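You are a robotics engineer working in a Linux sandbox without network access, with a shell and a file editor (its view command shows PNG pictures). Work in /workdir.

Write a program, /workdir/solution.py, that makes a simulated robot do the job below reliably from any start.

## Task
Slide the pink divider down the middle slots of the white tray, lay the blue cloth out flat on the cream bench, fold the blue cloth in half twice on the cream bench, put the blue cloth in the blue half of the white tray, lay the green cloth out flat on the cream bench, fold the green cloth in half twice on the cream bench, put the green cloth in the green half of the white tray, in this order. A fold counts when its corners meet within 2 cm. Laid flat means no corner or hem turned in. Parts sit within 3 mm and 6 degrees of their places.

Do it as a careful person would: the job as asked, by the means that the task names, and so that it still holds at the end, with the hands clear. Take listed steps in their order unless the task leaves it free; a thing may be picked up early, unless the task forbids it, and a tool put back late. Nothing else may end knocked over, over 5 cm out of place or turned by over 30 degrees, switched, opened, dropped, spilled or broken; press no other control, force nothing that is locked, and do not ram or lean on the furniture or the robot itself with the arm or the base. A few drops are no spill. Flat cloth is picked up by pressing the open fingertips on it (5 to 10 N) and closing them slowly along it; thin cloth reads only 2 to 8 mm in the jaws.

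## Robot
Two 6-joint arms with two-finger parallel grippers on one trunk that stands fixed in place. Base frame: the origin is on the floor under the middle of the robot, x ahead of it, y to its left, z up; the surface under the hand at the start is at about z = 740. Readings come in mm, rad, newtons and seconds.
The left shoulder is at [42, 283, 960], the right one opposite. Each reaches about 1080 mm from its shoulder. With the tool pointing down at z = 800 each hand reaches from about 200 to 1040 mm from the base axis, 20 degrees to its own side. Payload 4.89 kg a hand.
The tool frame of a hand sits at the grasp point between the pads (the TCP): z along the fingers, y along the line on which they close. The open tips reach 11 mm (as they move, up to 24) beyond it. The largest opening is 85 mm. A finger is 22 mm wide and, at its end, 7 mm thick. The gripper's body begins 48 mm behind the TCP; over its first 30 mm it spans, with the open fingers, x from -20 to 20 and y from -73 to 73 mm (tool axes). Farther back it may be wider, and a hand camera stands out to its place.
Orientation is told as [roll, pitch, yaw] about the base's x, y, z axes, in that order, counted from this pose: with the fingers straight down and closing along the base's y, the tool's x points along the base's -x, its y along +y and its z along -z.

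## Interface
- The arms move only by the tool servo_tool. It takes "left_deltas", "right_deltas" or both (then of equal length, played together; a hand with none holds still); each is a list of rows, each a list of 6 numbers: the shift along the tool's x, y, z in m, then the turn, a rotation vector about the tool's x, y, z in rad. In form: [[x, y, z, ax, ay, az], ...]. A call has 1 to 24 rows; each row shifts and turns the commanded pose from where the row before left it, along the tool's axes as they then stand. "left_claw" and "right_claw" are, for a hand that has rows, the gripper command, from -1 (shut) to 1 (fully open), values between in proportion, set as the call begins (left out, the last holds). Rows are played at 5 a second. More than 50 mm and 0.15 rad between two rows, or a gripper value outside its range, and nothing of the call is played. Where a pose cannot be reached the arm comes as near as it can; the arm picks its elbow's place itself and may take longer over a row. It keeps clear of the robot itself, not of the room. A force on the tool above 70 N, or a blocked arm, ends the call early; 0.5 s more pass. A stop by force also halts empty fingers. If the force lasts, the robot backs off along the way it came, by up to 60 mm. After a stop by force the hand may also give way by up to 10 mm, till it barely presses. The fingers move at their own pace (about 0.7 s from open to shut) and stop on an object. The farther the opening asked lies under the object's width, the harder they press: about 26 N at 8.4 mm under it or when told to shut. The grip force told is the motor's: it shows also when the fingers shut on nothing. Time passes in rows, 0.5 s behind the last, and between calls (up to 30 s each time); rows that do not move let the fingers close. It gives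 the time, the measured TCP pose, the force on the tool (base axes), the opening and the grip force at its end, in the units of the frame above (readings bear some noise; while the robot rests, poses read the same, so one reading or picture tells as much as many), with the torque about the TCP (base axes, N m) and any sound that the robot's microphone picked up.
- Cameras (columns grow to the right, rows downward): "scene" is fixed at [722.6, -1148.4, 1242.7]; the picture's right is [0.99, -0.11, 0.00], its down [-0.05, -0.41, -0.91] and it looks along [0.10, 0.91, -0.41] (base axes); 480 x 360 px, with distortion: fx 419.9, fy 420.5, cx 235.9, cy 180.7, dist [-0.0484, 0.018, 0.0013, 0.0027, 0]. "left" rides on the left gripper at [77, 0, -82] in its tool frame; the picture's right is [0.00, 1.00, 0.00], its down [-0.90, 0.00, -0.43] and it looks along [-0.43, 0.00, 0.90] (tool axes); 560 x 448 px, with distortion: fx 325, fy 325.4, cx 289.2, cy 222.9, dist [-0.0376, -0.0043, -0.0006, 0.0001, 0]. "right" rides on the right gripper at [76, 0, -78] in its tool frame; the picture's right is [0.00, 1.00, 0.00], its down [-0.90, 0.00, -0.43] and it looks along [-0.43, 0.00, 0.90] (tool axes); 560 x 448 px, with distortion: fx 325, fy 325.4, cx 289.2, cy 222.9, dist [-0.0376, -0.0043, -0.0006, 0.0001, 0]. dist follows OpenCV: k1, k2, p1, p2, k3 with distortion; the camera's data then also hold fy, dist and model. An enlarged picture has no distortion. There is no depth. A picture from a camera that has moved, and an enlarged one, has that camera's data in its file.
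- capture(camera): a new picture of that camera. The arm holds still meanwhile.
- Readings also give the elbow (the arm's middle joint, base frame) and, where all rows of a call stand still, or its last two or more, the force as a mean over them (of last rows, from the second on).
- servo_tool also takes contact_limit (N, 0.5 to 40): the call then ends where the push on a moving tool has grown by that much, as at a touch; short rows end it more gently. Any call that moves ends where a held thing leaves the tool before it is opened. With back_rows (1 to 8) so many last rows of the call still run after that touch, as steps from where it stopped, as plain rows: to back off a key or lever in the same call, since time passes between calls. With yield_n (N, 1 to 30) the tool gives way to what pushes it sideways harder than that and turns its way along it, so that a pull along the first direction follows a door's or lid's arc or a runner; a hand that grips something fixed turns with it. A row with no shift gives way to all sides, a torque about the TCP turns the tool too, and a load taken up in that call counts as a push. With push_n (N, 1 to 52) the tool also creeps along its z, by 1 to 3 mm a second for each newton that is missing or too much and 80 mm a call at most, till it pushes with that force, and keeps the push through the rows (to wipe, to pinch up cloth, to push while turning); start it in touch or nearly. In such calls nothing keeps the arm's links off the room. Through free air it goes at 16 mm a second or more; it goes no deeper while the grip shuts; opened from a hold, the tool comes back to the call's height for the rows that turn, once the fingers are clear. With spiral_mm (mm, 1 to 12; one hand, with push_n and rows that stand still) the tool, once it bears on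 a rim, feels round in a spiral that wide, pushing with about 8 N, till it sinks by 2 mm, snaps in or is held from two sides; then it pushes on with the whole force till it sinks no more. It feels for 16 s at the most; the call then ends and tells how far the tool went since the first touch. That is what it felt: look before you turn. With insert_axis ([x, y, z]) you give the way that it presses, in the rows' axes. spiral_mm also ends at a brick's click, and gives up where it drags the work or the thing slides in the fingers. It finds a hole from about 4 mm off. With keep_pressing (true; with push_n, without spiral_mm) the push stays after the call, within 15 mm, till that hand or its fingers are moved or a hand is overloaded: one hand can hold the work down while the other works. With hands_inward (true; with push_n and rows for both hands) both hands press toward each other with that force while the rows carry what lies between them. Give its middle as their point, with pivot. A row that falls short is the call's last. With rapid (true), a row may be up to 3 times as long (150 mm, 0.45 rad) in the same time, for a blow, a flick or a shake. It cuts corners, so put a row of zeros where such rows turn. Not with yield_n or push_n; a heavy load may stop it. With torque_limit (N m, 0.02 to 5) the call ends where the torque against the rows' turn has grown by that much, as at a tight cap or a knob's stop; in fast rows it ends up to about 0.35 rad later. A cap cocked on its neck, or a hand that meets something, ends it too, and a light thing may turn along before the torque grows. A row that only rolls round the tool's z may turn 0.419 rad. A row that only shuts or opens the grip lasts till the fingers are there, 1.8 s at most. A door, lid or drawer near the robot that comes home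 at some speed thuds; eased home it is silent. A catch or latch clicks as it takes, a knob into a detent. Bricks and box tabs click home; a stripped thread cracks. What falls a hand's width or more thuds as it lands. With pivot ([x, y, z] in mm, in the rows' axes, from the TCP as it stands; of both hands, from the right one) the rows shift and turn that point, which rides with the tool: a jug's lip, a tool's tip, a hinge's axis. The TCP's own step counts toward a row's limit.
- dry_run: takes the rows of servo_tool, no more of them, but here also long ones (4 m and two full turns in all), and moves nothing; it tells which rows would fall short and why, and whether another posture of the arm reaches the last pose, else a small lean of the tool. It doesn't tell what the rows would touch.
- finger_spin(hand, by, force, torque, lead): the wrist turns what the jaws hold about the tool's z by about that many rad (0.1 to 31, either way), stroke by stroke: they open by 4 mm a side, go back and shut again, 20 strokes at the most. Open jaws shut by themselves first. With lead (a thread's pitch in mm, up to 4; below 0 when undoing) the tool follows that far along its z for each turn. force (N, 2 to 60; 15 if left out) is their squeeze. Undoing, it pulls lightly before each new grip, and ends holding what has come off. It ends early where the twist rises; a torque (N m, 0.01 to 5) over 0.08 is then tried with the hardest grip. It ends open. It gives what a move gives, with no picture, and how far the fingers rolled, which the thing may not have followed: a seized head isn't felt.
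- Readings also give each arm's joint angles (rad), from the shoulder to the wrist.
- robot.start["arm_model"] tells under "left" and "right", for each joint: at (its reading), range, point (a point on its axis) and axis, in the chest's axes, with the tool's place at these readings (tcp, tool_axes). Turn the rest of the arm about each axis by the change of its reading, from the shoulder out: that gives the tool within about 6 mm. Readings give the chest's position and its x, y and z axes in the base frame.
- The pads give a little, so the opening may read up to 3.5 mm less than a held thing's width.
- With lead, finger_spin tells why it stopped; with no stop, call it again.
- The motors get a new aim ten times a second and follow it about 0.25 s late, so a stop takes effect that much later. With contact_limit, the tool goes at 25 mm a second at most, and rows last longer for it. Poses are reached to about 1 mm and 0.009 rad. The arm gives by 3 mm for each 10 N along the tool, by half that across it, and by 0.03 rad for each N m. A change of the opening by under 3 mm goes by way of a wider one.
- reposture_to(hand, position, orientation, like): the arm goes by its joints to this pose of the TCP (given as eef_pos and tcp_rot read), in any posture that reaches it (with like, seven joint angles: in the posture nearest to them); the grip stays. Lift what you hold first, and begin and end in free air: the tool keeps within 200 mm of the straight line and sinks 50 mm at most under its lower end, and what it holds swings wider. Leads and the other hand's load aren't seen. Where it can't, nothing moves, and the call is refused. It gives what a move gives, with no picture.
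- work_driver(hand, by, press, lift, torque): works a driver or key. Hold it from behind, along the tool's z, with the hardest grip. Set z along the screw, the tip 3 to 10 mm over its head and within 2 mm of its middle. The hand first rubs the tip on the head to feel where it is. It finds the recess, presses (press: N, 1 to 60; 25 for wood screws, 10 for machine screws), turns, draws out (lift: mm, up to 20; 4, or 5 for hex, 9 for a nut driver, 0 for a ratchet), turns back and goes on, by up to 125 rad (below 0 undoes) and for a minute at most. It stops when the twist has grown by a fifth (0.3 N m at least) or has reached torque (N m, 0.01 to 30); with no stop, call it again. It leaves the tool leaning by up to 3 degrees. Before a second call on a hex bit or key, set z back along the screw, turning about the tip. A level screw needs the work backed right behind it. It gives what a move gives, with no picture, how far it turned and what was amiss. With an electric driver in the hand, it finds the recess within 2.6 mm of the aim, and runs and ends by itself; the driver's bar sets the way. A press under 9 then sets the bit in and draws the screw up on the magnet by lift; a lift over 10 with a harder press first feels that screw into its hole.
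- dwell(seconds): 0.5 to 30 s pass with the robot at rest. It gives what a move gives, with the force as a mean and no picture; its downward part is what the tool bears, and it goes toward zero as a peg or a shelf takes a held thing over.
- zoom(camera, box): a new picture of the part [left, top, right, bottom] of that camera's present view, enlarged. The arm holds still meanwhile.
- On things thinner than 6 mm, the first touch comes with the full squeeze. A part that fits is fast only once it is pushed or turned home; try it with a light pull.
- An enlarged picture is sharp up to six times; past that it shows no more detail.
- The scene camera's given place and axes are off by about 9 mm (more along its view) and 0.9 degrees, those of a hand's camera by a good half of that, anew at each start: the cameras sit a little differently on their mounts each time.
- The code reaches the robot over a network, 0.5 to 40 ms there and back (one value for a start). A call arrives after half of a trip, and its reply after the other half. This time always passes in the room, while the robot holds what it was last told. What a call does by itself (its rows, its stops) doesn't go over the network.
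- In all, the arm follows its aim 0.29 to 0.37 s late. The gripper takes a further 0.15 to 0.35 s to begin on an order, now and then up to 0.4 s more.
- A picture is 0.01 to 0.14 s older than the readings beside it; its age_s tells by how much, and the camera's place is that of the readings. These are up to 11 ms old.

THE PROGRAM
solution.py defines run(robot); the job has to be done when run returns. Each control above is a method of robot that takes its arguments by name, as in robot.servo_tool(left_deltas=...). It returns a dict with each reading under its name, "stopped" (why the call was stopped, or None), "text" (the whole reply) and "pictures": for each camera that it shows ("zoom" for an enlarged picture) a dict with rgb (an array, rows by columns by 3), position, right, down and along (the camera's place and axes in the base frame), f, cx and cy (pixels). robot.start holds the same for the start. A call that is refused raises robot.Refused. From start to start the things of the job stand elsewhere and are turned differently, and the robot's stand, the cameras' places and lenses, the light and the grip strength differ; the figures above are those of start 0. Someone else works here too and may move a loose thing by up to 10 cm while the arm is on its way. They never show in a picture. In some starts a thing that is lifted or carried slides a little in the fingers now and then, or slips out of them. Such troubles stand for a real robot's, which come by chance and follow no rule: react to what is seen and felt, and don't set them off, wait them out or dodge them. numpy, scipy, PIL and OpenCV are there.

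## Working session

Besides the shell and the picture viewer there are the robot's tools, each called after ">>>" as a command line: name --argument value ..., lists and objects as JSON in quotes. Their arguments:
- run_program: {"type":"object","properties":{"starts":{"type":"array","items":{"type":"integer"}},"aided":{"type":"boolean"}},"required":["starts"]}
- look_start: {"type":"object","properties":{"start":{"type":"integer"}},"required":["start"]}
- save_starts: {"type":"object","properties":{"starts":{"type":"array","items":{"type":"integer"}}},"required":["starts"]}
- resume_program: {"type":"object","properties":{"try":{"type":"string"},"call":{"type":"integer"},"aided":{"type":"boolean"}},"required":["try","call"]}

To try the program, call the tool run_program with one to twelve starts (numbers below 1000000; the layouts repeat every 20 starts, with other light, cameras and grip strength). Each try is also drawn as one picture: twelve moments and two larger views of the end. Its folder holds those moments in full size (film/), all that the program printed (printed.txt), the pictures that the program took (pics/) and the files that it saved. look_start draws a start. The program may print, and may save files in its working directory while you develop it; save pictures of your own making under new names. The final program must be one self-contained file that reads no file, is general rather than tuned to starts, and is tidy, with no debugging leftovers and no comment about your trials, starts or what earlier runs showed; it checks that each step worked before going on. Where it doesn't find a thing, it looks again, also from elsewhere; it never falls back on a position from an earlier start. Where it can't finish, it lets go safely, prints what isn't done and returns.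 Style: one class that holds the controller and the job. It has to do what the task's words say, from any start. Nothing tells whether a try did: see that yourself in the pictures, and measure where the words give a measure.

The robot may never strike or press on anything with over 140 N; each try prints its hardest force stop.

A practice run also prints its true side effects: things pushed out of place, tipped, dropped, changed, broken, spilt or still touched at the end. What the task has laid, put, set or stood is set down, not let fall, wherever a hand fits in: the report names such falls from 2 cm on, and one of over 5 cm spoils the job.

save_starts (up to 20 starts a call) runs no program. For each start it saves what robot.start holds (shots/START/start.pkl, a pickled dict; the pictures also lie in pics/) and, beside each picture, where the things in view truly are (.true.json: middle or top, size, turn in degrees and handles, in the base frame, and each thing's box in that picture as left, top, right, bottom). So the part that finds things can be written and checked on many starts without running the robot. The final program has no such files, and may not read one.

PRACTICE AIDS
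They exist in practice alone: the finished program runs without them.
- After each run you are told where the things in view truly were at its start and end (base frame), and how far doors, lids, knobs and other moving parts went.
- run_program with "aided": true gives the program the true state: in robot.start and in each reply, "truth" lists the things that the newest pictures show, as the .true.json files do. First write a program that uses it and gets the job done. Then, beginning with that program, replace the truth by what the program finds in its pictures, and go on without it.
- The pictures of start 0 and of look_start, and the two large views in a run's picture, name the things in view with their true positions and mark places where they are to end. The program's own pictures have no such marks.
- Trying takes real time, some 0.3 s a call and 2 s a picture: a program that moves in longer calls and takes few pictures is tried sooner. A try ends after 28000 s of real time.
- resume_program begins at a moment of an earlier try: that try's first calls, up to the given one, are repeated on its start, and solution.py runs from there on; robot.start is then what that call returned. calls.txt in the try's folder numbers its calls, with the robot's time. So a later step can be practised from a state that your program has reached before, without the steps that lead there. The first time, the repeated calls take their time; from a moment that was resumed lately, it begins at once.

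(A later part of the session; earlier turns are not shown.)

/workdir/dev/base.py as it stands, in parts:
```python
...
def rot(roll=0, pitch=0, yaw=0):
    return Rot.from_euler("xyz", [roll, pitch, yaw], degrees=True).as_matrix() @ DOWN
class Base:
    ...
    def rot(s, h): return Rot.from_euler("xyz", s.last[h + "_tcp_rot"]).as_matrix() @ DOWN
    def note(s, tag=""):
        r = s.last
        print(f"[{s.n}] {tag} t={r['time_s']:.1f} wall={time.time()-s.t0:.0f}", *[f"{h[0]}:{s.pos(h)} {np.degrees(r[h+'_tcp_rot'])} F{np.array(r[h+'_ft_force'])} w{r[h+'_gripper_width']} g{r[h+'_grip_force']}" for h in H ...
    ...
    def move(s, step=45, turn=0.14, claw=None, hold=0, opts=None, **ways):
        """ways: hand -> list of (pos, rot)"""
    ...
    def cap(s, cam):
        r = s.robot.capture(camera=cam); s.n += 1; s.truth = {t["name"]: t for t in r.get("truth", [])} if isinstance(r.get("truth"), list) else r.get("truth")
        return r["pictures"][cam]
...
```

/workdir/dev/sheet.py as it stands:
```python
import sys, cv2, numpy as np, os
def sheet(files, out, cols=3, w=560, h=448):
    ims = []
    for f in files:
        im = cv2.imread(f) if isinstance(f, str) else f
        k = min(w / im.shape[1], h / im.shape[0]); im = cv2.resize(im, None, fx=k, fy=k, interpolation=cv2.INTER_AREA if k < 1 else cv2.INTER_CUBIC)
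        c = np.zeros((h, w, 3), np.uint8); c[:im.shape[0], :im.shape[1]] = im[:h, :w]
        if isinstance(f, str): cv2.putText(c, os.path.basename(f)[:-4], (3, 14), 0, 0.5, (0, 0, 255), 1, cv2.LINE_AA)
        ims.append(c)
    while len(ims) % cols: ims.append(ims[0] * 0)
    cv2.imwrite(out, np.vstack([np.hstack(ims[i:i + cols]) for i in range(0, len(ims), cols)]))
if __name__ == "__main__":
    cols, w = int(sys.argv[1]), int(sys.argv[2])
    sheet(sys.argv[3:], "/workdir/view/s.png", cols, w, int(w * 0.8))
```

```bash
cd /workdir; cat > dev/last.sh <<'EOF'
#!/bin/bash
# usage: last.sh cols width  -> prints log of newest run and makes sheet
d=$(ls -d /workdir/runs/*/ | tail -1); echo $d
cut -c1-260 $d/printed.txt
python3 /workdir/dev/sheet.py ${1:-4} ${2:-400} $(ls $d/pics/*.png | grep -v /000_)
EOF
chmod +x dev/last.sh; dev/last.sh
```

```text
/workdir/runs/003_start16/
    blue cloth [[541.0, 290.0, 742.0], [538.0, 196.0, 741.0], [584.0, 94.0, 741.0], [669.0, 233.0, 742.0]] 0.31 796.0 [ 94.1 111.9 162.9 140.1] {}
[1] above t=2.7 wall=2 l:[655.2 220.5 789.8] [ -0.2   0.1 -60.2] F[-0.2  0.   0.7] w29.9 g0.0 r:[ 605.4 -326.9 1014.8] [0. 0. 0.] F[-0.4  0.4  0.4] w85.4 g0.1 
[2] wait t=4.3 wall=4 l:[655.1 220.6 789.9] [ -0.1   0.  -60.1] F[ 0.   0.6 -0.5] w29.9 g0.2 r:[ 605.5 -326.9 1014.7] [0. 0. 0.] F[0.4 0.2 1. ] w85.4 g0.1 
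[3] rel t=5.2 wall=5 l:[654.7 221.2 769. ] [ -0.1   0.1 -60.1] F[0.1 1.  0. ] w29.9 g0.0 r:[ 605.5 -326.9 1014.7] [0. 0. 0.] F[ 0.6 -0.9 -0.8] w85.4 g0.0 
[4] wait t=6.9 wall=7 l:[654.7 221.2 769.2] [ -0.1   0.  -60.1] F[0.  0.8 0.1] w29.9 g0.1 r:[ 605.4 -326.9 1014.7] [0. 0. 0.] F[-0.3  0.8  0.2] w85.4 g0.0 
[5] touch t=8.2 wall=10 l:[654.9 221.2 764.8] [ -0.1   0.  -60.1] F[-0.4  0.   1.7] w30.3 g0.3 r:[ 605.4 -326.9 1014.7] [0. 0. 0.] F[0.3 0.5 1. ] w85.4 g0.0 stopped in row 4 (left hand): the force on the tool changed by as much as was asked; the commanded pose
time_s: 8.2
left_eef_pos: [654.9, 221.2, 764.8]
left_tcp_rot: [-0.002, 0.0, -1.049]
left_ft_force: [-0.4, 0.0, 1.7]
left_wrist_torque: [0.0, 0.0, 0.02]
left_gripper_width: 30.3
left_grip_force: 0.3
left_joint angles: [0.106, 0.641, 0.0, 1.778, 2.416, 1.571, -0.942]
left_elbow: [313.9, 383.5, 1301.2]
[7] pinch t=15.3 wall=31 l:[654.7 220.7 765.3] [ -0.1  -0.1 -60.2] F[-1.2  0.3  7.4] w2.5 g5.5 r:[ 605.3 -327.  1014.8] [0. 0. 0.] F[ 0.7  0.7 -0.3] w85.4 g0.1 
time_s: 15.3
left_eef_pos: [654.7, 220.7, 765.3]
left_tcp_rot: [-0.002, -0.002, -1.051]
left_ft_force: [-1.2, 0.3, 7.4]
left_mean force: [-1.22, 0.32, 7.1]
left_wrist_torque: [-0.01, 0.09, 0.01]
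left_gripper_width: 2.5
left_grip_force: 5.5
left_joint angles: [0.106, 0.639, 0.0, 1.78, 2.419, 1.569, -
    blue cloth [[540.0, 286.0, 742.0], [538.0, 196.0, 741.0], [585.0, 95.0, 741.0], [659.0, 229.0, 740.0]] 0.32 790.0 [ 90.  111.4 153.1 132. ] {}
[9] lift t=16.2 wall=36 l:[655.6 220.7 806.7] [ -0.1  -0.2 -60.2] F[0.9 0.4 1.5] w2.5 g4.3 r:[ 605.4 -327.  1014.8] [0. 0. 0.] F[-0.2 -0.9 -0.2] w85.4 g0.1 
    blue cloth [[540.0, 286.0, 742.0], [538.0, 196.0, 741.0], [585.0, 95.0, 741.0], [658.0, 231.0, 779.0]] 0.31 803.0 [ 90.  111.4 159.  135.3] {}
[12] lift t=17.3 wall=42 l:[652.4 302.6 819.8] [ -0.1  -0.3 -60.2] F[0.  0.3 0.4] w2.5 g5.1 r:[ 605.5 -326.7 1014.7] [0.  0.  0.1] F[-0.1  0.5  0. ] w85.4 g0.0 
    blue cloth [[514.0, 287.0, 742.0], [554.0, 200.0, 741.0], [665.0, 132.0, 741.0], [655.0, 313.0, 792.0]] 0.33 815.0 [ 95.8 130.2 188.3 151.8] {}
[13] above t=20.7 wall=51 l:[652.5 302.1 819.9] [ -0.1  -0.2 -60.2] F[ 0.1 -0.3  0.2] w2.5 g4.8 r:[676.6 140.9 774.9] [ 0.  -0.1 29.9] F[ 0.4 -0.3 -0.3] w30.2 g0.0 
[15] touch t=22.5 wall=57 l:[652.5 302.1 819.8] [ -0.1  -0.1 -60.2] F[ 0.4 -0.1  0. ] w2.5 g5.1 r:[677.1 140.5 765. ] [ 0.  -0.1 29.8] F[1.2 0.5 0.7] w30.2 g0.0 stopped in row 6 (right hand): the force on the tool changed by as much as was asked; the commanded
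[16] pinch t=25.8 wall=66 l:[652.4 302.1 819.9] [ -0.1  -0.2 -60.2] F[-0.5 -0.3  0.6] w2.5 g4.5 r:[677.9 140.5 765. ] [ 0.  -0.2 29.8] F[-1.3 -0.6  4.9] w0.1 g34.3 
    blue cloth [[513.0, 288.0, 744.0], [554.0, 200.0, 741.0], [669.0, 128.0, 740.0], [655.0, 312.0, 792.0]] 0.34 815.0 [ 97.1 135.7 191.7 151.8] {}
[18] up t=28.4 wall=77 l:[ 598.2  200.5 1099. ] [  0.   -0.1 -60.2] F[-0.6  0.7 -0.2] w2.5 g5.1 r:[ 601.1  -21.6 1094.9] [ 0.3  0.1 60.3] F[-0.2  0.   0.6] w0.1 g33.8 
    blue cloth [[623.0, 223.0, 838.0], [575.0, 126.0, 764.0], [622.0, 231.0, 884.0], [600.0, 211.0, 1071.0]] 0.18 1089.0 [131.1 166.2 189.3 234.4] {}
```

View /workdir/view/s.png

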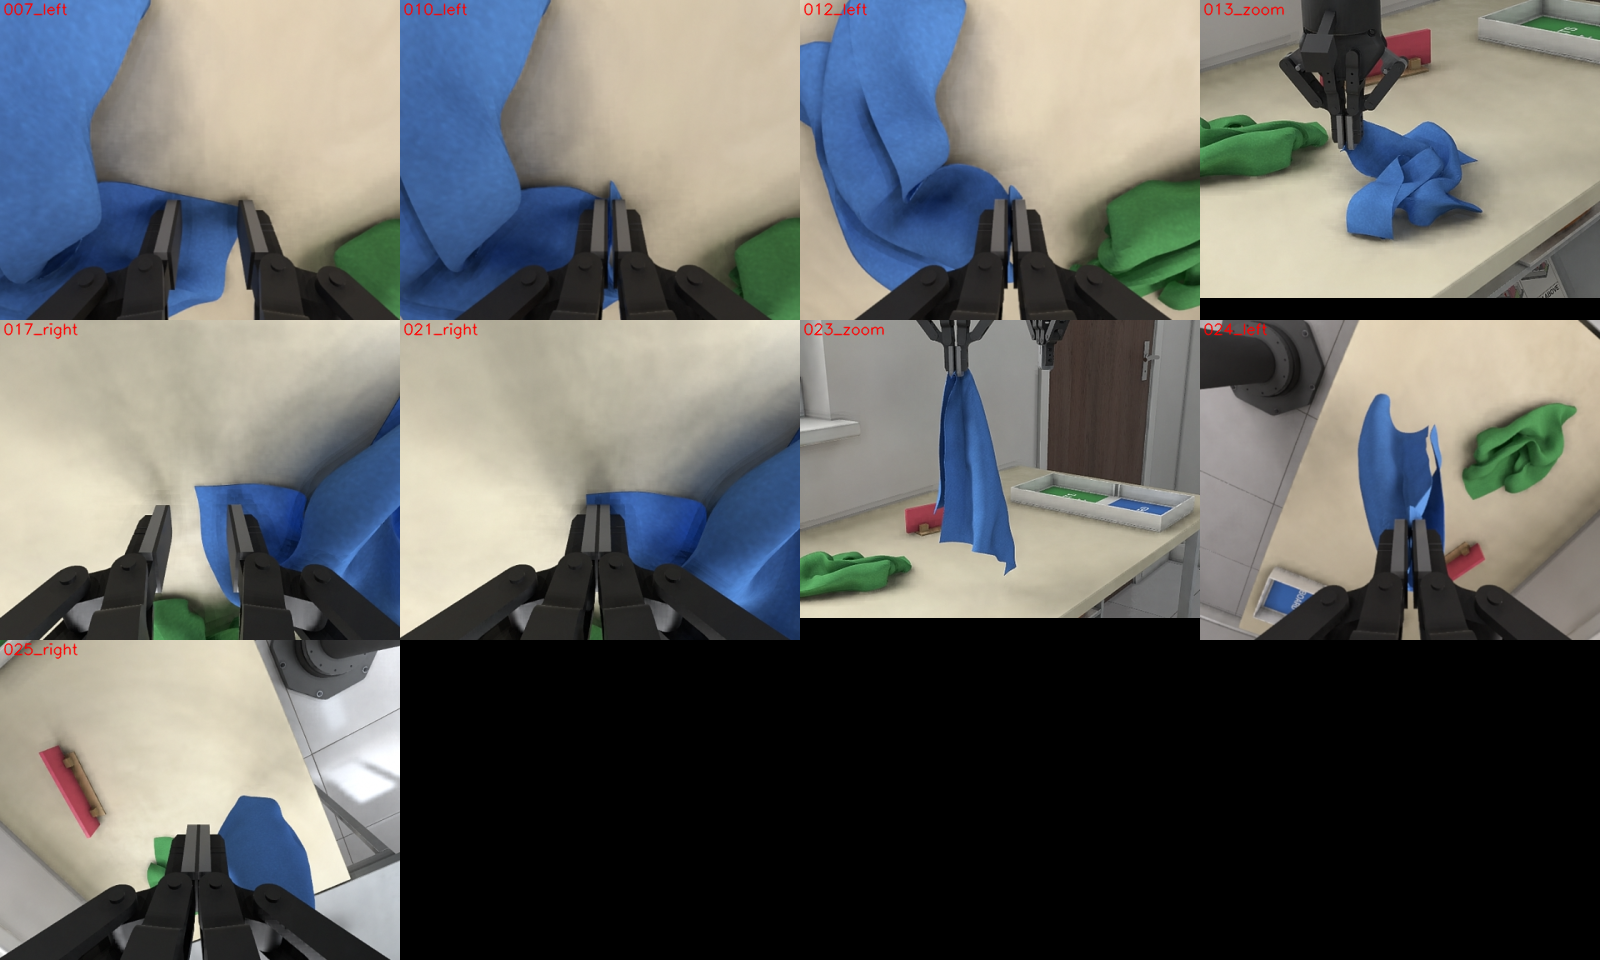

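```bash
cd /workdir; cat > dev/e3.py <<'EOF'
def aim(target, dist, R):
    return (np.array(target) - R @ (np.array([77, 0, -80]) + dist * np.array([-0.2, 0, 0.98])), R)
def run(robot):
    s = Base(robot)
    T = [678, -386, 743]
    s.move(left=([550, 300, 1050], rot()), right=aim(T, 420, rot(0, 10, 0)), hold=1); s.cap("right")
    s.move(right=aim(T, 270, rot(0, 0, 90)), hold=1); s.cap("right")
    s.move(right=aim(T, 300, rot(0, 25, 90)), hold=1); s.cap("right")
    s.move(right=aim(T, 330, rot(0, 0, -70)), hold=1); s.cap("right")
    s.move(right=([350, -560, 1050], rot()))
    s.move(left=aim(T, 330, rot(0, -20, -90)), hold=1); s.cap("left")
    s.move(left=aim(T, 270, rot(0, 5, -90)), hold=1); s.cap("left")
    s.move(left=aim(T, 420, rot(-20, 0, 0)), hold=1); s.cap("left")
    s.move(left=aim(T, 330, rot(0, 25, 60)), hold=1); s.cap("left")
    s.note()
EOF
cat dev/base.py dev/e3.py > solution.py
```

```text
(no output)
```

>>> run_program --starts '[3,7,21,30]'

```text
start 3: the program ran to its end; ended at 23 s after 17 calls; force stops 0; side effects: none; picture: runs/004_start3/film.png
truly, at the start (base frame, mm): pink divider middle [910.0, -86.0, 769.0], turned -82.0 degrees; blue cloth middle [591.0, 192.0, 758.0], its own corners [[541.0, 290.0, 742.0], [538.0, 196.0, 741.0], [584.0, 94.0, 741.0], [669.0, 233.0, 742.0]], 31% lying open; cream bench top [768.0, -76.0, 740.0], turned -90.0 degrees; blue half of the white tray top [582.0, -386.0, 743.0], turned -90.0 degrees; green cloth middle [808.0, 245.0, 755.0], its own corners [[793.0, 214.0, 745.0], [809.0, 119.0, 741.0], [855.0, 172.0, 741.0], [855.0, 357.0, 741.0]], 37% lying open; green half of the white tray top [774.0, -386.0, 743.0], turned -90.0 degrees; white cloth tray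 middle [678.0, -386.0, 758.0], turned -90.0 degrees; wooden stand middle [910.0, -86.0, 749.0], turned -82.0 degrees; orange club t-shirt middle [671.0, 648.0, 785.0], its own corners (two of the hem, then the upper outer ends) [[630.0, 577.0, 742.0], [656.0, 616.0, 741.0], [789.0, 590.0, 745.0], [702.0, 583.0, 744.0]], the middle of its top edge [697.0, 646.0, 841.0], 14% lying open
truly, at the end (base frame, mm): pink divider middle [910.0, -86.0, 769.0], turned -82.0 degrees; blue cloth middle [591.0, 192.0, 758.0], its own corners [[541.0, 290.0, 742.0], [538.0, 196.0, 741.0], [584.0, 94.0, 741.0], [669.0, 233.0, 742.0]], 31% lying open; cream bench top [768.0, -76.0, 740.0], turned -90.0 degrees; blue half of the white tray top [582.0, -386.0, 743.0], turned -90.0 degrees; green cloth middle [808.0, 245.0, 755.0], its own corners [[793.0, 214.0, 745.0], [809.0, 119.0, 741.0], [855.0, 172.0, 741.0], [855.0, 357.0, 741.0]], 37% lying open; green half of the white tray top [774.0, -386.0, 743.0], turned -90.0 degrees; white cloth tray middle [678.0, -386.0, 758.0], turned -90.0 degrees; wooden stand middle [910.0, -86.0, 749.0], turned -82.0 degrees
[17]  t=23.0 wall=27 l:[ 679.1 -270.6 1040.4] [-19.4   3.6   6.5] F[-0.1  0.2  0.1] w85.5 g0.0 r:[ 351.9 -560.3 1051.8] [-0.1 -0.1  0.1] F[-0.2  0.2 -0.3] w85.1 g0.0

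start 7: the program ran to its end; ended at 24 s after 17 calls; force stops 0; side effects: none; picture: runs/004_start7/film.png
truly, at the start (base frame, mm): pink divider middle [902.0, -150.0, 769.0], turned -94.0 degrees; blue cloth middle [591.0, 192.0, 758.0], its own corners [[541.0, 289.0, 742.0], [538.0, 195.0, 741.0], [585.0, 93.0, 741.0], [669.0, 233.0, 742.0]], 31% lying open; cream bench top [768.0, -76.0, 740.0], turned -90.0 degrees; blue half of the white tray top [582.0, -386.0, 743.0], turned -90.0 degrees; green cloth middle [808.0, 244.0, 755.0], its own corners [[793.0, 214.0, 745.0], [809.0, 119.0, 741.0], [855.0, 172.0, 741.0], [855.0, 356.0, 741.0]], 37% lying open; green half of the white tray top [774.0, -386.0, 743.0], turned -90.0 degrees; white cloth tray middle [678.0, -386.0, 758.0], turned -90.0 degrees; wooden stand middle [902.0, -150.0, 749.0], turned -94.0 degrees
truly, at the end (base frame, mm): pink divider middle [902.0, -150.0, 769.0], turned -94.0 degrees; blue cloth middle [591.0, 192.0, 758.0], its own corners [[541.0, 289.0, 742.0], [538.0, 195.0, 741.0], [585.0, 93.0, 741.0], [669.0, 233.0, 742.0]], 31% lying open; cream bench top [768.0, -76.0, 740.0], turned -90.0 degrees; blue half of the white tray top [582.0, -386.0, 743.0], turned -90.0 degrees; green cloth middle [808.0, 244.0, 755.0], its own corners [[793.0, 214.0, 745.0], [809.0, 119.0, 741.0], [855.0, 172.0, 741.0], [855.0, 356.0, 741.0]], 37% lying open; green half of the white tray top [774.0, -386.0, 743.0], turned -90.0 degrees; white cloth tray middle [678.0, -386.0, 758.0], turned -90.0 degrees; wooden stand middle [902.0, -150.0, 749.0], turned -94.0 degrees
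[17]  t=23.5 wall=27 l:[ 676.5 -271.1 1046. ] [-19.8   2.3   3.9] F[-0.9 -0.2  0.1] w85.4 g0.1 r:[ 350.5 -560.  1053.4] [-0.3  0.3  0.1] F[ 0.1  0.  -1. ] w85.2 g0.0

start 21: the program ran to its end; ended at 24 s after 17 calls; force stops 0; side effects: none; picture: runs/004_start21/film.png
truly, at the start (base frame, mm): pink divider middle [885.0, -176.0, 769.0], turned -54.0 degrees; blue cloth middle [591.0, 192.0, 758.0], its own corners [[541.0, 289.0, 742.0], [538.0, 195.0, 741.0], [585.0, 93.0, 741.0], [669.0, 233.0, 742.0]], 31% lying open; cream bench top [768.0, -76.0, 740.0], turned -90.0 degrees; blue half of the white tray top [582.0, -386.0, 743.0], turned -90.0 degrees; green cloth middle [808.0, 244.0, 755.0], its own corners [[793.0, 214.0, 745.0], [809.0, 119.0, 741.0], [855.0, 172.0, 741.0], [855.0, 356.0, 741.0]], 37% lying open; green half of the white tray top [774.0, -386.0, 743.0], turned -90.0 degrees; white cloth tray middle [678.0, -386.0, 758.0], turned -90.0 degrees
truly, at the end (base frame, mm): pink divider middle [885.0, -176.0, 769.0], turned -54.0 degrees; blue cloth middle [591.0, 192.0, 758.0], its own corners [[541.0, 289.0, 742.0], [538.0, 195.0, 741.0], [585.0, 93.0, 741.0], [669.0, 233.0, 742.0]], 31% lying open; cream bench top [768.0, -76.0, 740.0], turned -90.0 degrees; blue half of the white tray top [582.0, -386.0, 743.0], turned -90.0 degrees; green cloth middle [808.0, 244.0, 755.0], its own corners [[793.0, 214.0, 745.0], [809.0, 119.0, 741.0], [855.0, 172.0, 741.0], [855.0, 356.0, 741.0]], 37% lying open; green half of the white tray top [774.0, -386.0, 743.0], turned -90.0 degrees; white cloth tray middle [678.0, -386.0, 758.0], turned -90.0 degrees; wooden stand middle [885.0, -176.0, 749.0], turned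 -54.0 degrees
[17]  t=24.1 wall=30 l:[ 675.4 -273.9 1044.1] [-19.5   2.5   4.9] F[ 0.4  0.4 -1. ] w85.3 g0.1 r:[ 351.  -561.9 1051. ] [0.  0.  0.2] F[-0.5  0.7 -0.3] w85.4 g0.2

start 30: the program ran to its end; ended at 24 s after 17 calls; force stops 0; side effects: none; picture: runs/004_start30/film.png
truly, at the start (base frame, mm): pink divider middle [883.0, 18.0, 769.0], turned -77.0 degrees; blue cloth middle [591.0, 192.0, 758.0], its own corners [[541.0, 289.0, 742.0], [538.0, 195.0, 741.0], [585.0, 93.0, 741.0], [669.0, 233.0, 742.0]], 31% lying open; cream bench top [768.0, -76.0, 740.0], turned -90.0 degrees; blue half of the white tray top [582.0, -386.0, 743.0], turned -90.0 degrees; green cloth middle [808.0, 244.0, 755.0], its own corners [[793.0, 214.0, 745.0], [809.0, 119.0, 741.0], [855.0, 172.0, 741.0], [855.0, 356.0, 741.0]], 37% lying open; green half of the white tray top [774.0, -386.0, 743.0], turned -90.0 degrees; white cloth tray middle [678.0, -386.0, 758.0], turned -90.0 degrees; wooden stand middle [883.0, 18.0, 749.0], turned -77.0 degrees
truly, at the end (base frame, mm): pink divider middle [883.0, 18.0, 769.0], turned -77.0 degrees; blue cloth middle [591.0, 192.0, 758.0], its own corners [[541.0, 289.0, 742.0], [538.0, 195.0, 741.0], [585.0, 93.0, 741.0], [669.0, 233.0, 742.0]], 31% lying open; cream bench top [768.0, -76.0, 740.0], turned -90.0 degrees; blue half of the white tray top [582.0, -386.0, 743.0], turned -90.0 degrees; green cloth middle [808.0, 244.0, 755.0], its own corners [[793.0, 214.0, 745.0], [809.0, 119.0, 741.0], [855.0, 172.0, 741.0], [855.0, 356.0, 741.0]], 37% lying open; green half of the white tray top [774.0, -386.0, 743.0], turned -90.0 degrees; white cloth tray middle [678.0, -386.0, 758.0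], turned -90.0 degrees
[17]  t=23.5 wall=29 l:[ 677.7 -271.5 1042.4] [-19.5   3.8   6.8] F[-0.9 -0.5  0.6] w85.0 g0.1 r:[ 349.2 -561.1 1050.4] [-0.1 -0.1  0.2] F[-0.7 -0.1 -0.3] w85.1 g0.1
```

```bash
cd /workdir; ls -ld --full-time runs/*/printed.txt runs/*/solution.py; python3 dev/sheet.py 8 230 $(ls runs/00[4-7]*/pics/*.png | grep -v /000_)
```

```text
-rw-r--r-- 1 agent agent 5132 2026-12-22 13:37:39.497997175 +0000 runs/002_start0/printed.txt
-rw-r--r-- 1 agent agent 4144 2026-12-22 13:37:18.331119959 +0000 runs/002_start0/solution.py
-rw-r--r-- 1 agent agent 3734 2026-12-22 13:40:21.470003095 +0000 runs/003_start16/printed.txt
-rw-r--r-- 1 agent agent 5552 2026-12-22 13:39:02.190963928 +0000 runs/003_start16/solution.py
-rw-r--r-- 1 agent agent  164 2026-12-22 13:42:45.026008342 +0000 runs/004_start21/printed.txt
-rw-r--r-- 1 agent agent 4929 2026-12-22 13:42:13.881632953 +0000 runs/004_start21/solution.py
-rw-r--r-- 1 agent agent  167 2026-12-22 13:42:40.542008178 +0000 runs/004_start3/printed.txt
-rw-r--r-- 1 agent agent 4929 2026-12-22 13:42:12.954391618 +0000 runs/004_start3/solution.py
-rw-r--r-- 1 agent agent  167 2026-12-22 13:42:41.542008215 +0000 runs/004_start30/printed.txt
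-rw-r--r-- 1 agent agent 4929 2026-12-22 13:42:11.500635405 +0000 runs/004_start30/solution.py
-rw-r--r-- 1 agent agent  167 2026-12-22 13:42:39.842008153 +0000 runs/004_start7/printed.txt
-rw-r--r-- 1 agent agent 4929 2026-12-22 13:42:11.784948188 +0000 runs/004_start7/solution.py
```

View /workdir/view/s.png

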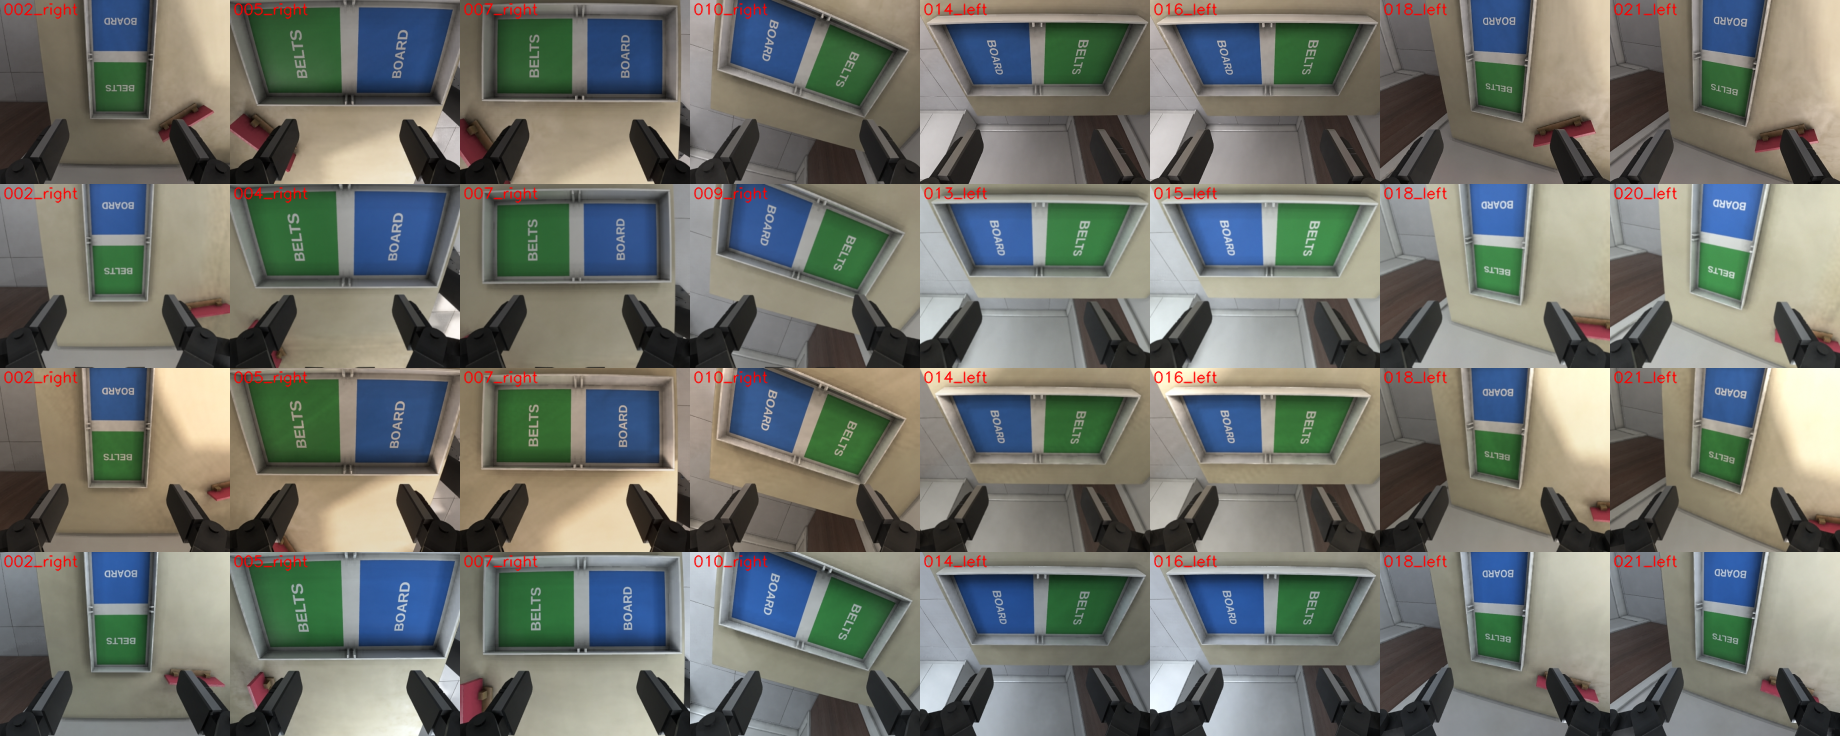

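```bash
cd /workdir; cat runs/002_start0/pics/005_zoom.json; echo; cat > dev/pics.py <<'EOF'
import json, cv2, numpy as np, glob
def load(f):
    d = json.load(open(f[:-4] + ".json"))
    d = {k: (np.array(v, float) if isinstance(v, list) else v) for k, v in d.items()}
    d["rgb"] = cv2.imread(f)[:, :, ::-1].copy()
    return d
EOF
cat > dev/col.py <<'EOF'
from pics import *
out=[]
for i in range(20):
    row=[]
    for c in ["left","right"]:
        p=load(f"/workdir/shots/{i}/pics/000_{c}.png")
        im=cv2.GaussianBlur(p["rgb"].astype(np.float32),(0,0),0.8)+4
        r,g,b=np.moveaxis(np.log(im),2,0)
        blue=(b-r>0.45)&(b-g>0.12); green=(g-r>0.25)&(g-b>0.2); pink=(r-g>0.5)&(b-g>-0.1)
        o=p["rgb"][:,:,::-1].copy()
        s=""
        for m,col in ((blue,(255,255,0)),(green,(0,255,255)),(pink,(255,0,255))):
            cs,_=cv2.findContours(m.astype(np.uint8),cv2.RETR_LIST,cv2.CHAIN_APPROX_NONE); cv2.drawContours(o,cs,-1,col,2)
            e=cv2.erode(m.astype(np.uint8),np.ones((5,5)))>0
            s+=" | "+(" ".join(f"{x:5.2f}" for x in (np.median((r-g)[e]),np.median((b-g)[e]))) if e.sum()>50 else " "*11)
        print(i,c[0],s, p["f"], p["dist"][0])
        out.append(cv2.resize(o,None,fx=0.42,fy=0.42,interpolation=cv2.INTER_AREA))
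cv2.imwrite("/workdir/view/s.png",np.vstack([np.hstack(out[k:k+8]) for k in range(0,40,8)]))
EOF
cd dev; python3 col.py
```

```text
{"position": [642.1, -389.2, 1031.6], "right": [-0.0007, 1.0, 0.0013], "down": [0.9999, 0.0007, 0.0101], "along": [0.0101, 0.0013, -0.9999], "f": 1021.8, "cx": 595.6, "cy": 295.4, "age_s": 0.114}
0 l  | -0.51  0.43 | -0.66 -0.56 |  0.83  0.16 325.0 -0.0376
0 r  | -0.51  0.48 | -0.65 -0.66 |  0.92  0.13 325.0 -0.0376
1 l  | -0.47  0.46 | -0.62 -0.52 |  0.73  0.15 325.0 -0.0376
1 r  | -0.46  0.50 | -0.67 -0.61 |  0.92  0.16 325.0 -0.0376
2 l  | -0.50  0.50 | -0.64 -0.50 |             325.0 -0.0376
2 r  | -0.53  0.53 | -0.71 -0.54 |  0.86  0.21 325.0 -0.0376
3 l  | -0.45  0.35 | -0.58 -0.55 |  0.78  0.14 325.0 -0.0376
3 r  | -0.48  0.50 | -0.69 -0.60 |  0.88  0.18 325.0 -0.0376
4 l  | -0.46  0.41 | -0.59 -0.55 |  0.90  0.14 325.0 -0.0376
4 r  | -0.50  0.50 | -0.64 -0.56 |  0.78  0.12 325.0 -0.0376
5 l  | -0.41  0.39 | -0.56 -0.59 |  0.94  0.12 325.0 -0.0376
5 r  | -0.50  0.48 | -0.64 -0.63 |  0.90  0.15 325.0 -0.0376
6 l  | -0.43  0.40 | -0.57 -0.58 |  0.89  0.11 325.0 -0.0376
6 r  | -0.47  0.46 | -0.69 -0.65 |  0.90  0.14 325.0 -0.0376
7 l  | -0.50  0.49 | -0.65 -0.49 |  0.88  0.25 325.0 -0.0376
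7 r  | -0.62  0.56 | -0.75 -0.57 |  0.86  0.24 325.0 -0.0376
8 l  | -0.50  0.51 | -0.64 -0.45 |  0.82  0.21 325.0 -0.0376
8 r  | -0.43  0.49 | -0.63 -0.55 |  0.91  0.20 325.0 -0.0376
9 l  | -0.50  0.47 | -0.64 -0.54 |             325.0 -0.0376
9 r  | -0.63  0.57 | -0.80 -0.56 |  0.81  0.23 325.0 -0.0376
10 l  | -0.47  0.43 | -0.60 -0.59 |  0.86  0.15 325.0 -0.0376
10 r  | -0.51  0.49 | -0.71 -0.62 |  0.86  0.14 325.0 -0.0376
11 l  | -0.49  0.47 | -0.63 -0.53 |  0.87  0.18 325.0 -0.0376
11 r  | -0.52  0.50 | -0.71 -0.60 |  0.85  0.19 325.0 -0.0376
12 l  | -0.48  0.46 | -0.63 -0.52 |             325.0 -0.0376
12 r  | -0.56  0.50 | -0.67 -0.58 |  0.85  0.17 325.0 -0.0376
13 l  | -0.46  0.49 | -0.62 -0.52 |  0.90  0.24 325.0 -0.0376
13 r  | -0.58  0.57 | -0.71 -0.57 |  0.92  0.23 325.0 -0.0376
14 l  | -0.48  0.43 | -0.63 -0.57 |  0.78  0.07 325.0 -0.0376
14 r  | -0.55  0.49 | -0.74 -0.62 |  0.84  0.17 325.0 -0.0376
15 l  | -0.47  0.45 | -0.61 -0.54 |  0.85  0.14 325.0 -0.0376
15 r  | -0.47  0.46 | -0.67 -0.60 |  0.87  0.14 325.0 -0.0376
16 l  | -0.43  0.45 | -0.58 -0.54 |  0.92  0.16 325.0 -0.0376
16 r  | -0.50  0.50 | -0.69 -0.58 |  0.80  0.15 325.0 -0.0376
17 l  | -0.42  0.43 | -0.56 -0.58 |  0.92  0.14 325.0 -0.0376
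17 r  | -0.46  0.48 | -0.60 -0.60 |  0.87  0.11 325.0 -0.0376
18 l  | -0.46  0.46 | -0.60 -0.54 |  0.90  0.16 325.0 -0.0376
18 r  | -0.54  0.52 | -0.70 -0.61 |  0.90  0.17 325.0 -0.0376
19 l  | -0.41  0.36 | -0.57 -0.59 |  0.86  0.08 325.0 -0.0376
19 r  | -0.54  0.46 | -0.71 -0.64 |  0.87  0.12 325.0 -0.0376
```

View /workdir/view/s.png

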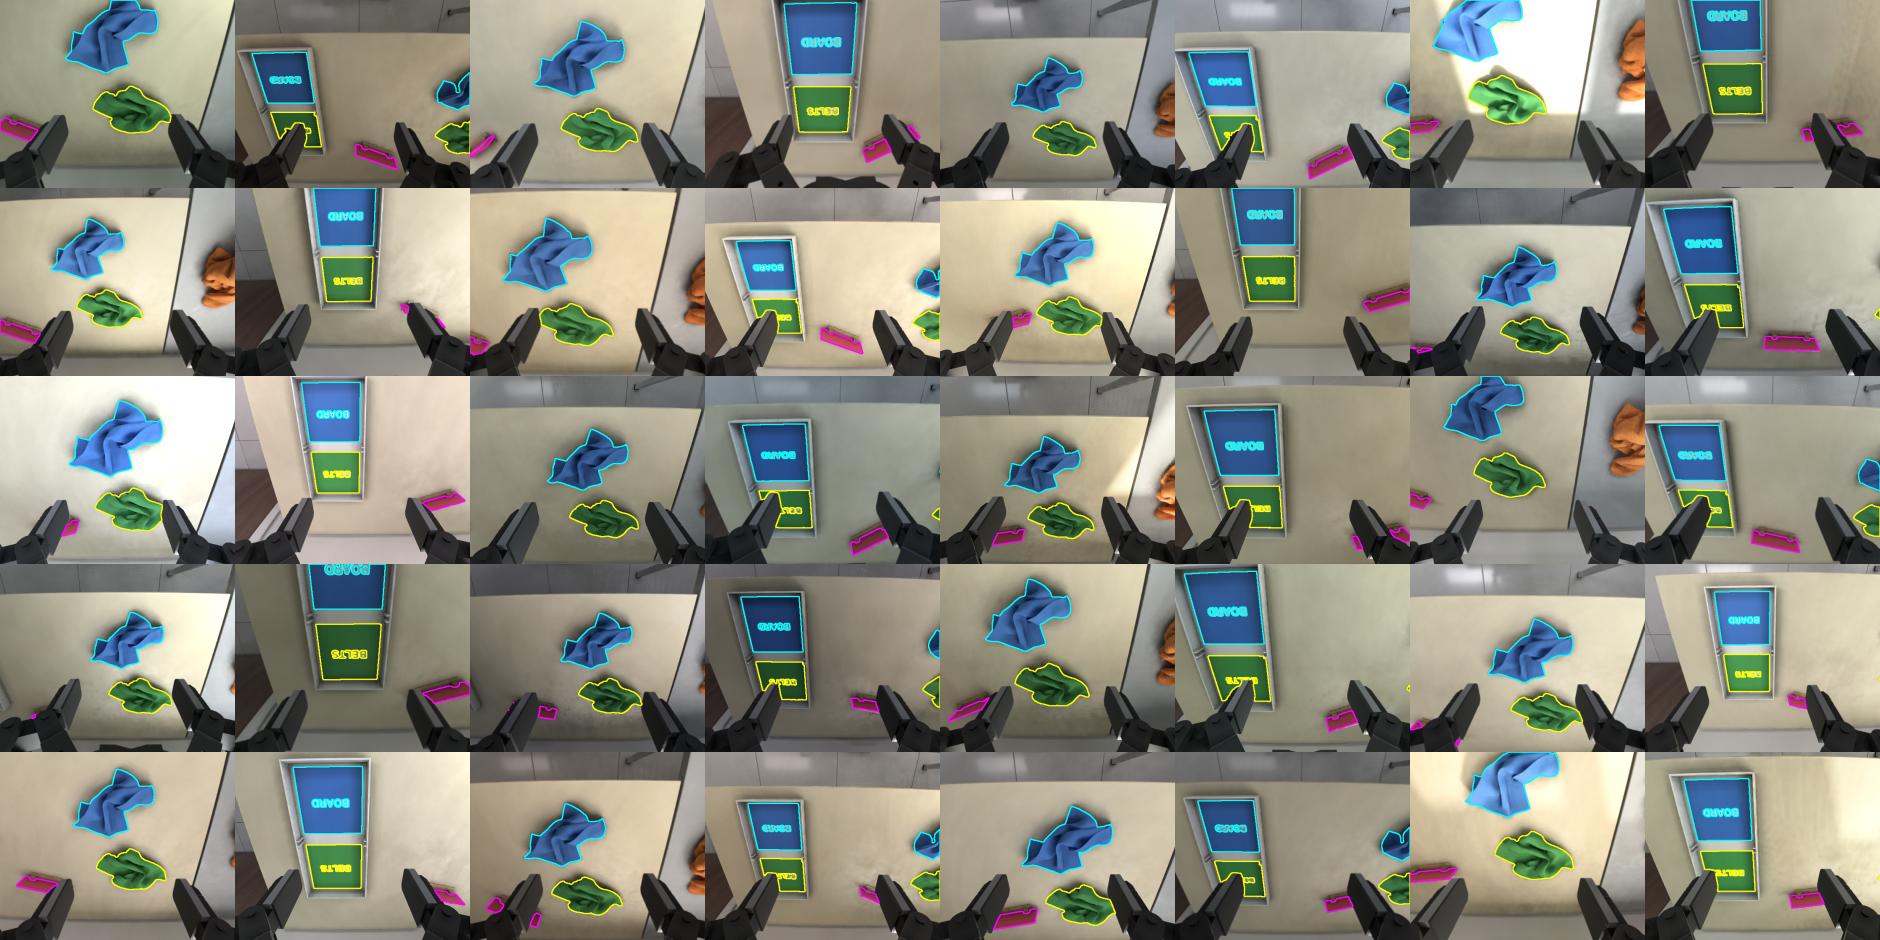

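```bash
cd /workdir/dev; cat > cal.py <<'EOF'
from pics import *
import sys
from scipy.optimize import least_squares
from scipy.spatial.transform import Rotation as Rot
from scipy.ndimage import map_coordinates
np.set_printoptions(precision=2, suppress=True, linewidth=200)
def project(p, X, m):
    A = np.stack([p["right"], p["down"], p["along"]], 1)
    C = p["position"] + A @ m[:3]; A = A @ Rot.from_rotvec(m[3:6]).as_matrix()
    q = (X - C) @ A
    x, y = q[..., 0] / q[..., 2], q[..., 1] / q[..., 2]
    k1, k2, p1, p2, k3 = p["dist"]; k1 = k1 + m[9]
    r = x * x + y * y; s = 1 + r * (k1 + r * (k2 + r * k3))
    u = x * s + 2 * p1 * x * y + p2 * (r + 2 * x * x); v = y * s + p1 * (r + 2 * y * y) + 2 * p2 * x * y
    return np.stack([p["f"] * (1 + m[6]) * u + p["cx"] + m[7], p["fy"] * (1 + m[6]) * v + p["cy"] + m[8]], -1)
def model(t):
    x, y, z, yaw, off, a, b = t
    P, N = [], []
    s = np.linspace(-0.9, 0.9, 15)
    for c in (-off, off):
        for sg in (-1, 1):
            P += [(c + sg * a, k * b) for k in s]; N += [(sg, 0)] * len(s)
            P += [(c + k * a, sg * b) for k in s]; N += [(0, sg)] * len(s)
    R = Rot.from_euler("z", yaw).as_matrix()[:, :2]
    return np.array(P) @ R.T + [x, y, z], np.array(N) @ R.T
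def edges(p, t, m, span):
    P, N = model(t)
    uv = project(p, P, m); T = project(p, P + np.cross([0, 0, 1], N), m) - uv
    n = np.stack([T[:, 1], -T[:, 0]], 1); n /= np.linalg.norm(n, axis=1)[:, None]
    n *= np.sign((n * (project(p, P + N, m) - uv)).sum(1))[:, None]
    top = P + (p["position"] - P) * (35 / (p["position"][2] - P[:, 2:]))
    loc = (top - t[:3]) @ Rot.from_euler("z", t[3]).as_matrix()
    ok = (abs(loc[:, 0]) < 183) & (abs(loc[:, 1]) < 87) & (uv > 6).all(1) & (uv < [553, 441]).all(1)
    k = np.arange(-span, span + .01, 0.25)
    S = uv[:, None] + k[None, :, None] * n[:, None]
    red = cv2.GaussianBlur(p["rgb"][..., 0].astype(np.float32), (0, 0), 1.0)
    prof = map_coordinates(red, [S[..., 1], S[..., 0]], order=3, mode="nearest")
    g = np.gradient(prof, axis=1) * 4
    i = np.clip(g.argmax(1), 1, len(k) - 2); r = np.arange(len(i))
    d = 0.5 * (g[r, i - 1] - g[r, i + 1]) / (g[r, i - 1] - 2 * g[r, i] + g[r, i + 1] - 1e-9)
    ok &= (g[r, i] > 8) & (abs(d) < 1)
    return uv + (k[i] + d * .25)[:, None] * n, n, ok
for d in sorted(glob.glob("/workdir/runs/004_*")):
  for free in (0, 1):
    ps = [(f.split("_")[-1][0], load(f)) for f in sorted(glob.glob(d + "/pics/*.png")) if "000_" not in f]
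    x = np.r_[678, -386, 743, 0, 91, 76, 76, np.zeros(20)]
    sig = np.tile(np.r_[[5] * 3, [0.01] * 3, np.array([0.02, 5, 5, 0.02]) * (1 if free else 1e-4)], 2)
    M = lambda x, h: x[7:17] if h == "r" else x[17:]
    for span in (14, 6, 3):
        E = [edges(p, x[:7], M(x, h), span) for h, p in ps]
        def res(x, split=False):
            P, _ = model(x[:7])
            r = [((project(p, P, M(x, h)) - e) * n).sum(1)[ok] for (h, p), (e, n, ok) in zip(ps, E)]
            return r if split else np.concatenate(r + [0.3 * x[7:] / sig])
        x = least_squares(res, x, loss="soft_l1", f_scale=0.3, x_scale=np.r_[1, 1, 1, .01, 1, 1, 1, sig]).x
    print(d[-7:], x[:3], f"{np.degrees(x[3]):.2f}", x[4:7], "rms", np.array([np.median(abs(r)) * 1.48 for r in res(x, True)]))
    for h in "rl": m = M(x, h); print("     ", h, m[:3], np.degrees(m[3:6]), m[6:] * [100, 1, 1, 100])
EOF
python3 cal.py
```

```text
start21 [ 677.34 -385.79  744.52] -0.07 [96.76 80.68 79.69] rms [0.14 0.11 0.14 0.11 0.13 0.15 0.11 0.11]
      r [ 0.19 -0.98  7.12] [-0.52 -0.15 -0.2 ] [ 0. -0. -0. -0.]
      l [ 2.44 -6.59 13.95] [-0.58 -0.12  0.16] [ 0.  0. -0. -0.]
start21 [ 677.39 -385.78  744.74] -0.04 [97.5  81.29 80.34] rms [0.11 0.09 0.12 0.08 0.11 0.15 0.1  0.1 ]
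      r [-0.07 -0.97  7.18] [-0.26 -0.17 -0.23] [-0.73 -0.42 -2.21  0.07]
      l [ 2.82 -6.33  8.46] [-0.75 -0.4   0.11] [ 0.58 -1.4   0.54 -0.09]
_start3 [ 678.05 -385.6   743.74] -0.12 [96.69 80.44 79.47] rms [0.12 0.12 0.11 0.08 0.1  0.09 0.12 0.13]
      r [4.29 5.4  2.07] [-0.02 -0.05  0.47] [ 0. -0. -0. -0.]
      l [6.52 1.97 9.27] [ 0.07 -0.4  -0.16] [-0. -0.  0.  0.]
_start3 [ 678.06 -385.6   743.91] -0.12 [97.04 80.74 79.8 ] rms [0.11 0.1  0.12 0.09 0.1  0.09 0.1  0.12]
      r [4.17 5.44 2.06] [ 0.15 -0.07  0.48] [-0.37 -0.26 -1.28  0.08]
      l [ 6.46  3.01 12.71] [ 0.14 -0.4  -0.16] [-1.22 -0.07  0.11 -0.38]
start30 [ 677.9  -385.24  743.76] -0.73 [96.91 80.69 79.73] rms [0.14 0.15 0.26 0.17 0.15 0.18 0.27 0.18]
      r [1.42 2.84 4.34] [ 0.35 -0.09  0.34] [ 0.  0. -0. -0.]
      l [ 6.61 -0.66 -3.27] [ 0.09 -0.46 -0.26] [-0.  0.  0. -0.]
start30 [ 677.94 -385.28  743.71] -0.46 [96.71 80.55 79.62] rms [0.1  0.16 0.18 0.1  0.18 0.19 0.18 0.15]
      r [1.46 2.6  4.21] [0.44 0.02 0.08] [ 0.27  0.35 -0.63  0.02]
      l [ 6.67 -0.37  7.07] [-0.08  0.15 -0.52] [-2.21  3.21  1.44 -1.93]
_start7 [ 677.64 -385.3   742.91] -0.39 [96.82 80.69 79.67] rms [0.14 0.13 0.18 0.1  0.08 0.09 0.11 0.13]
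      r [-2.49  0.86 12.31] [ 0.16 -0.76  0.66] [ 0.  0. -0. -0.]
      l [ 0.1  -0.29 -1.17] [-0.7  -0.11  0.06] [-0.  0.  0.  0.]
_start7 [ 677.62 -385.34  743.06] -0.34 [97.17 80.97 80.04] rms [0.1  0.12 0.12 0.08 0.08 0.09 0.13 0.11]
      r [-2.34  0.76 12.31] [ 0.41 -0.73  0.61] [-0.3   0.31 -1.91  0.  ]
      l [0.04 1.16 0.34] [-0.3  -0.    0.01] [-0.83  0.54 -1.55  0.68]
```

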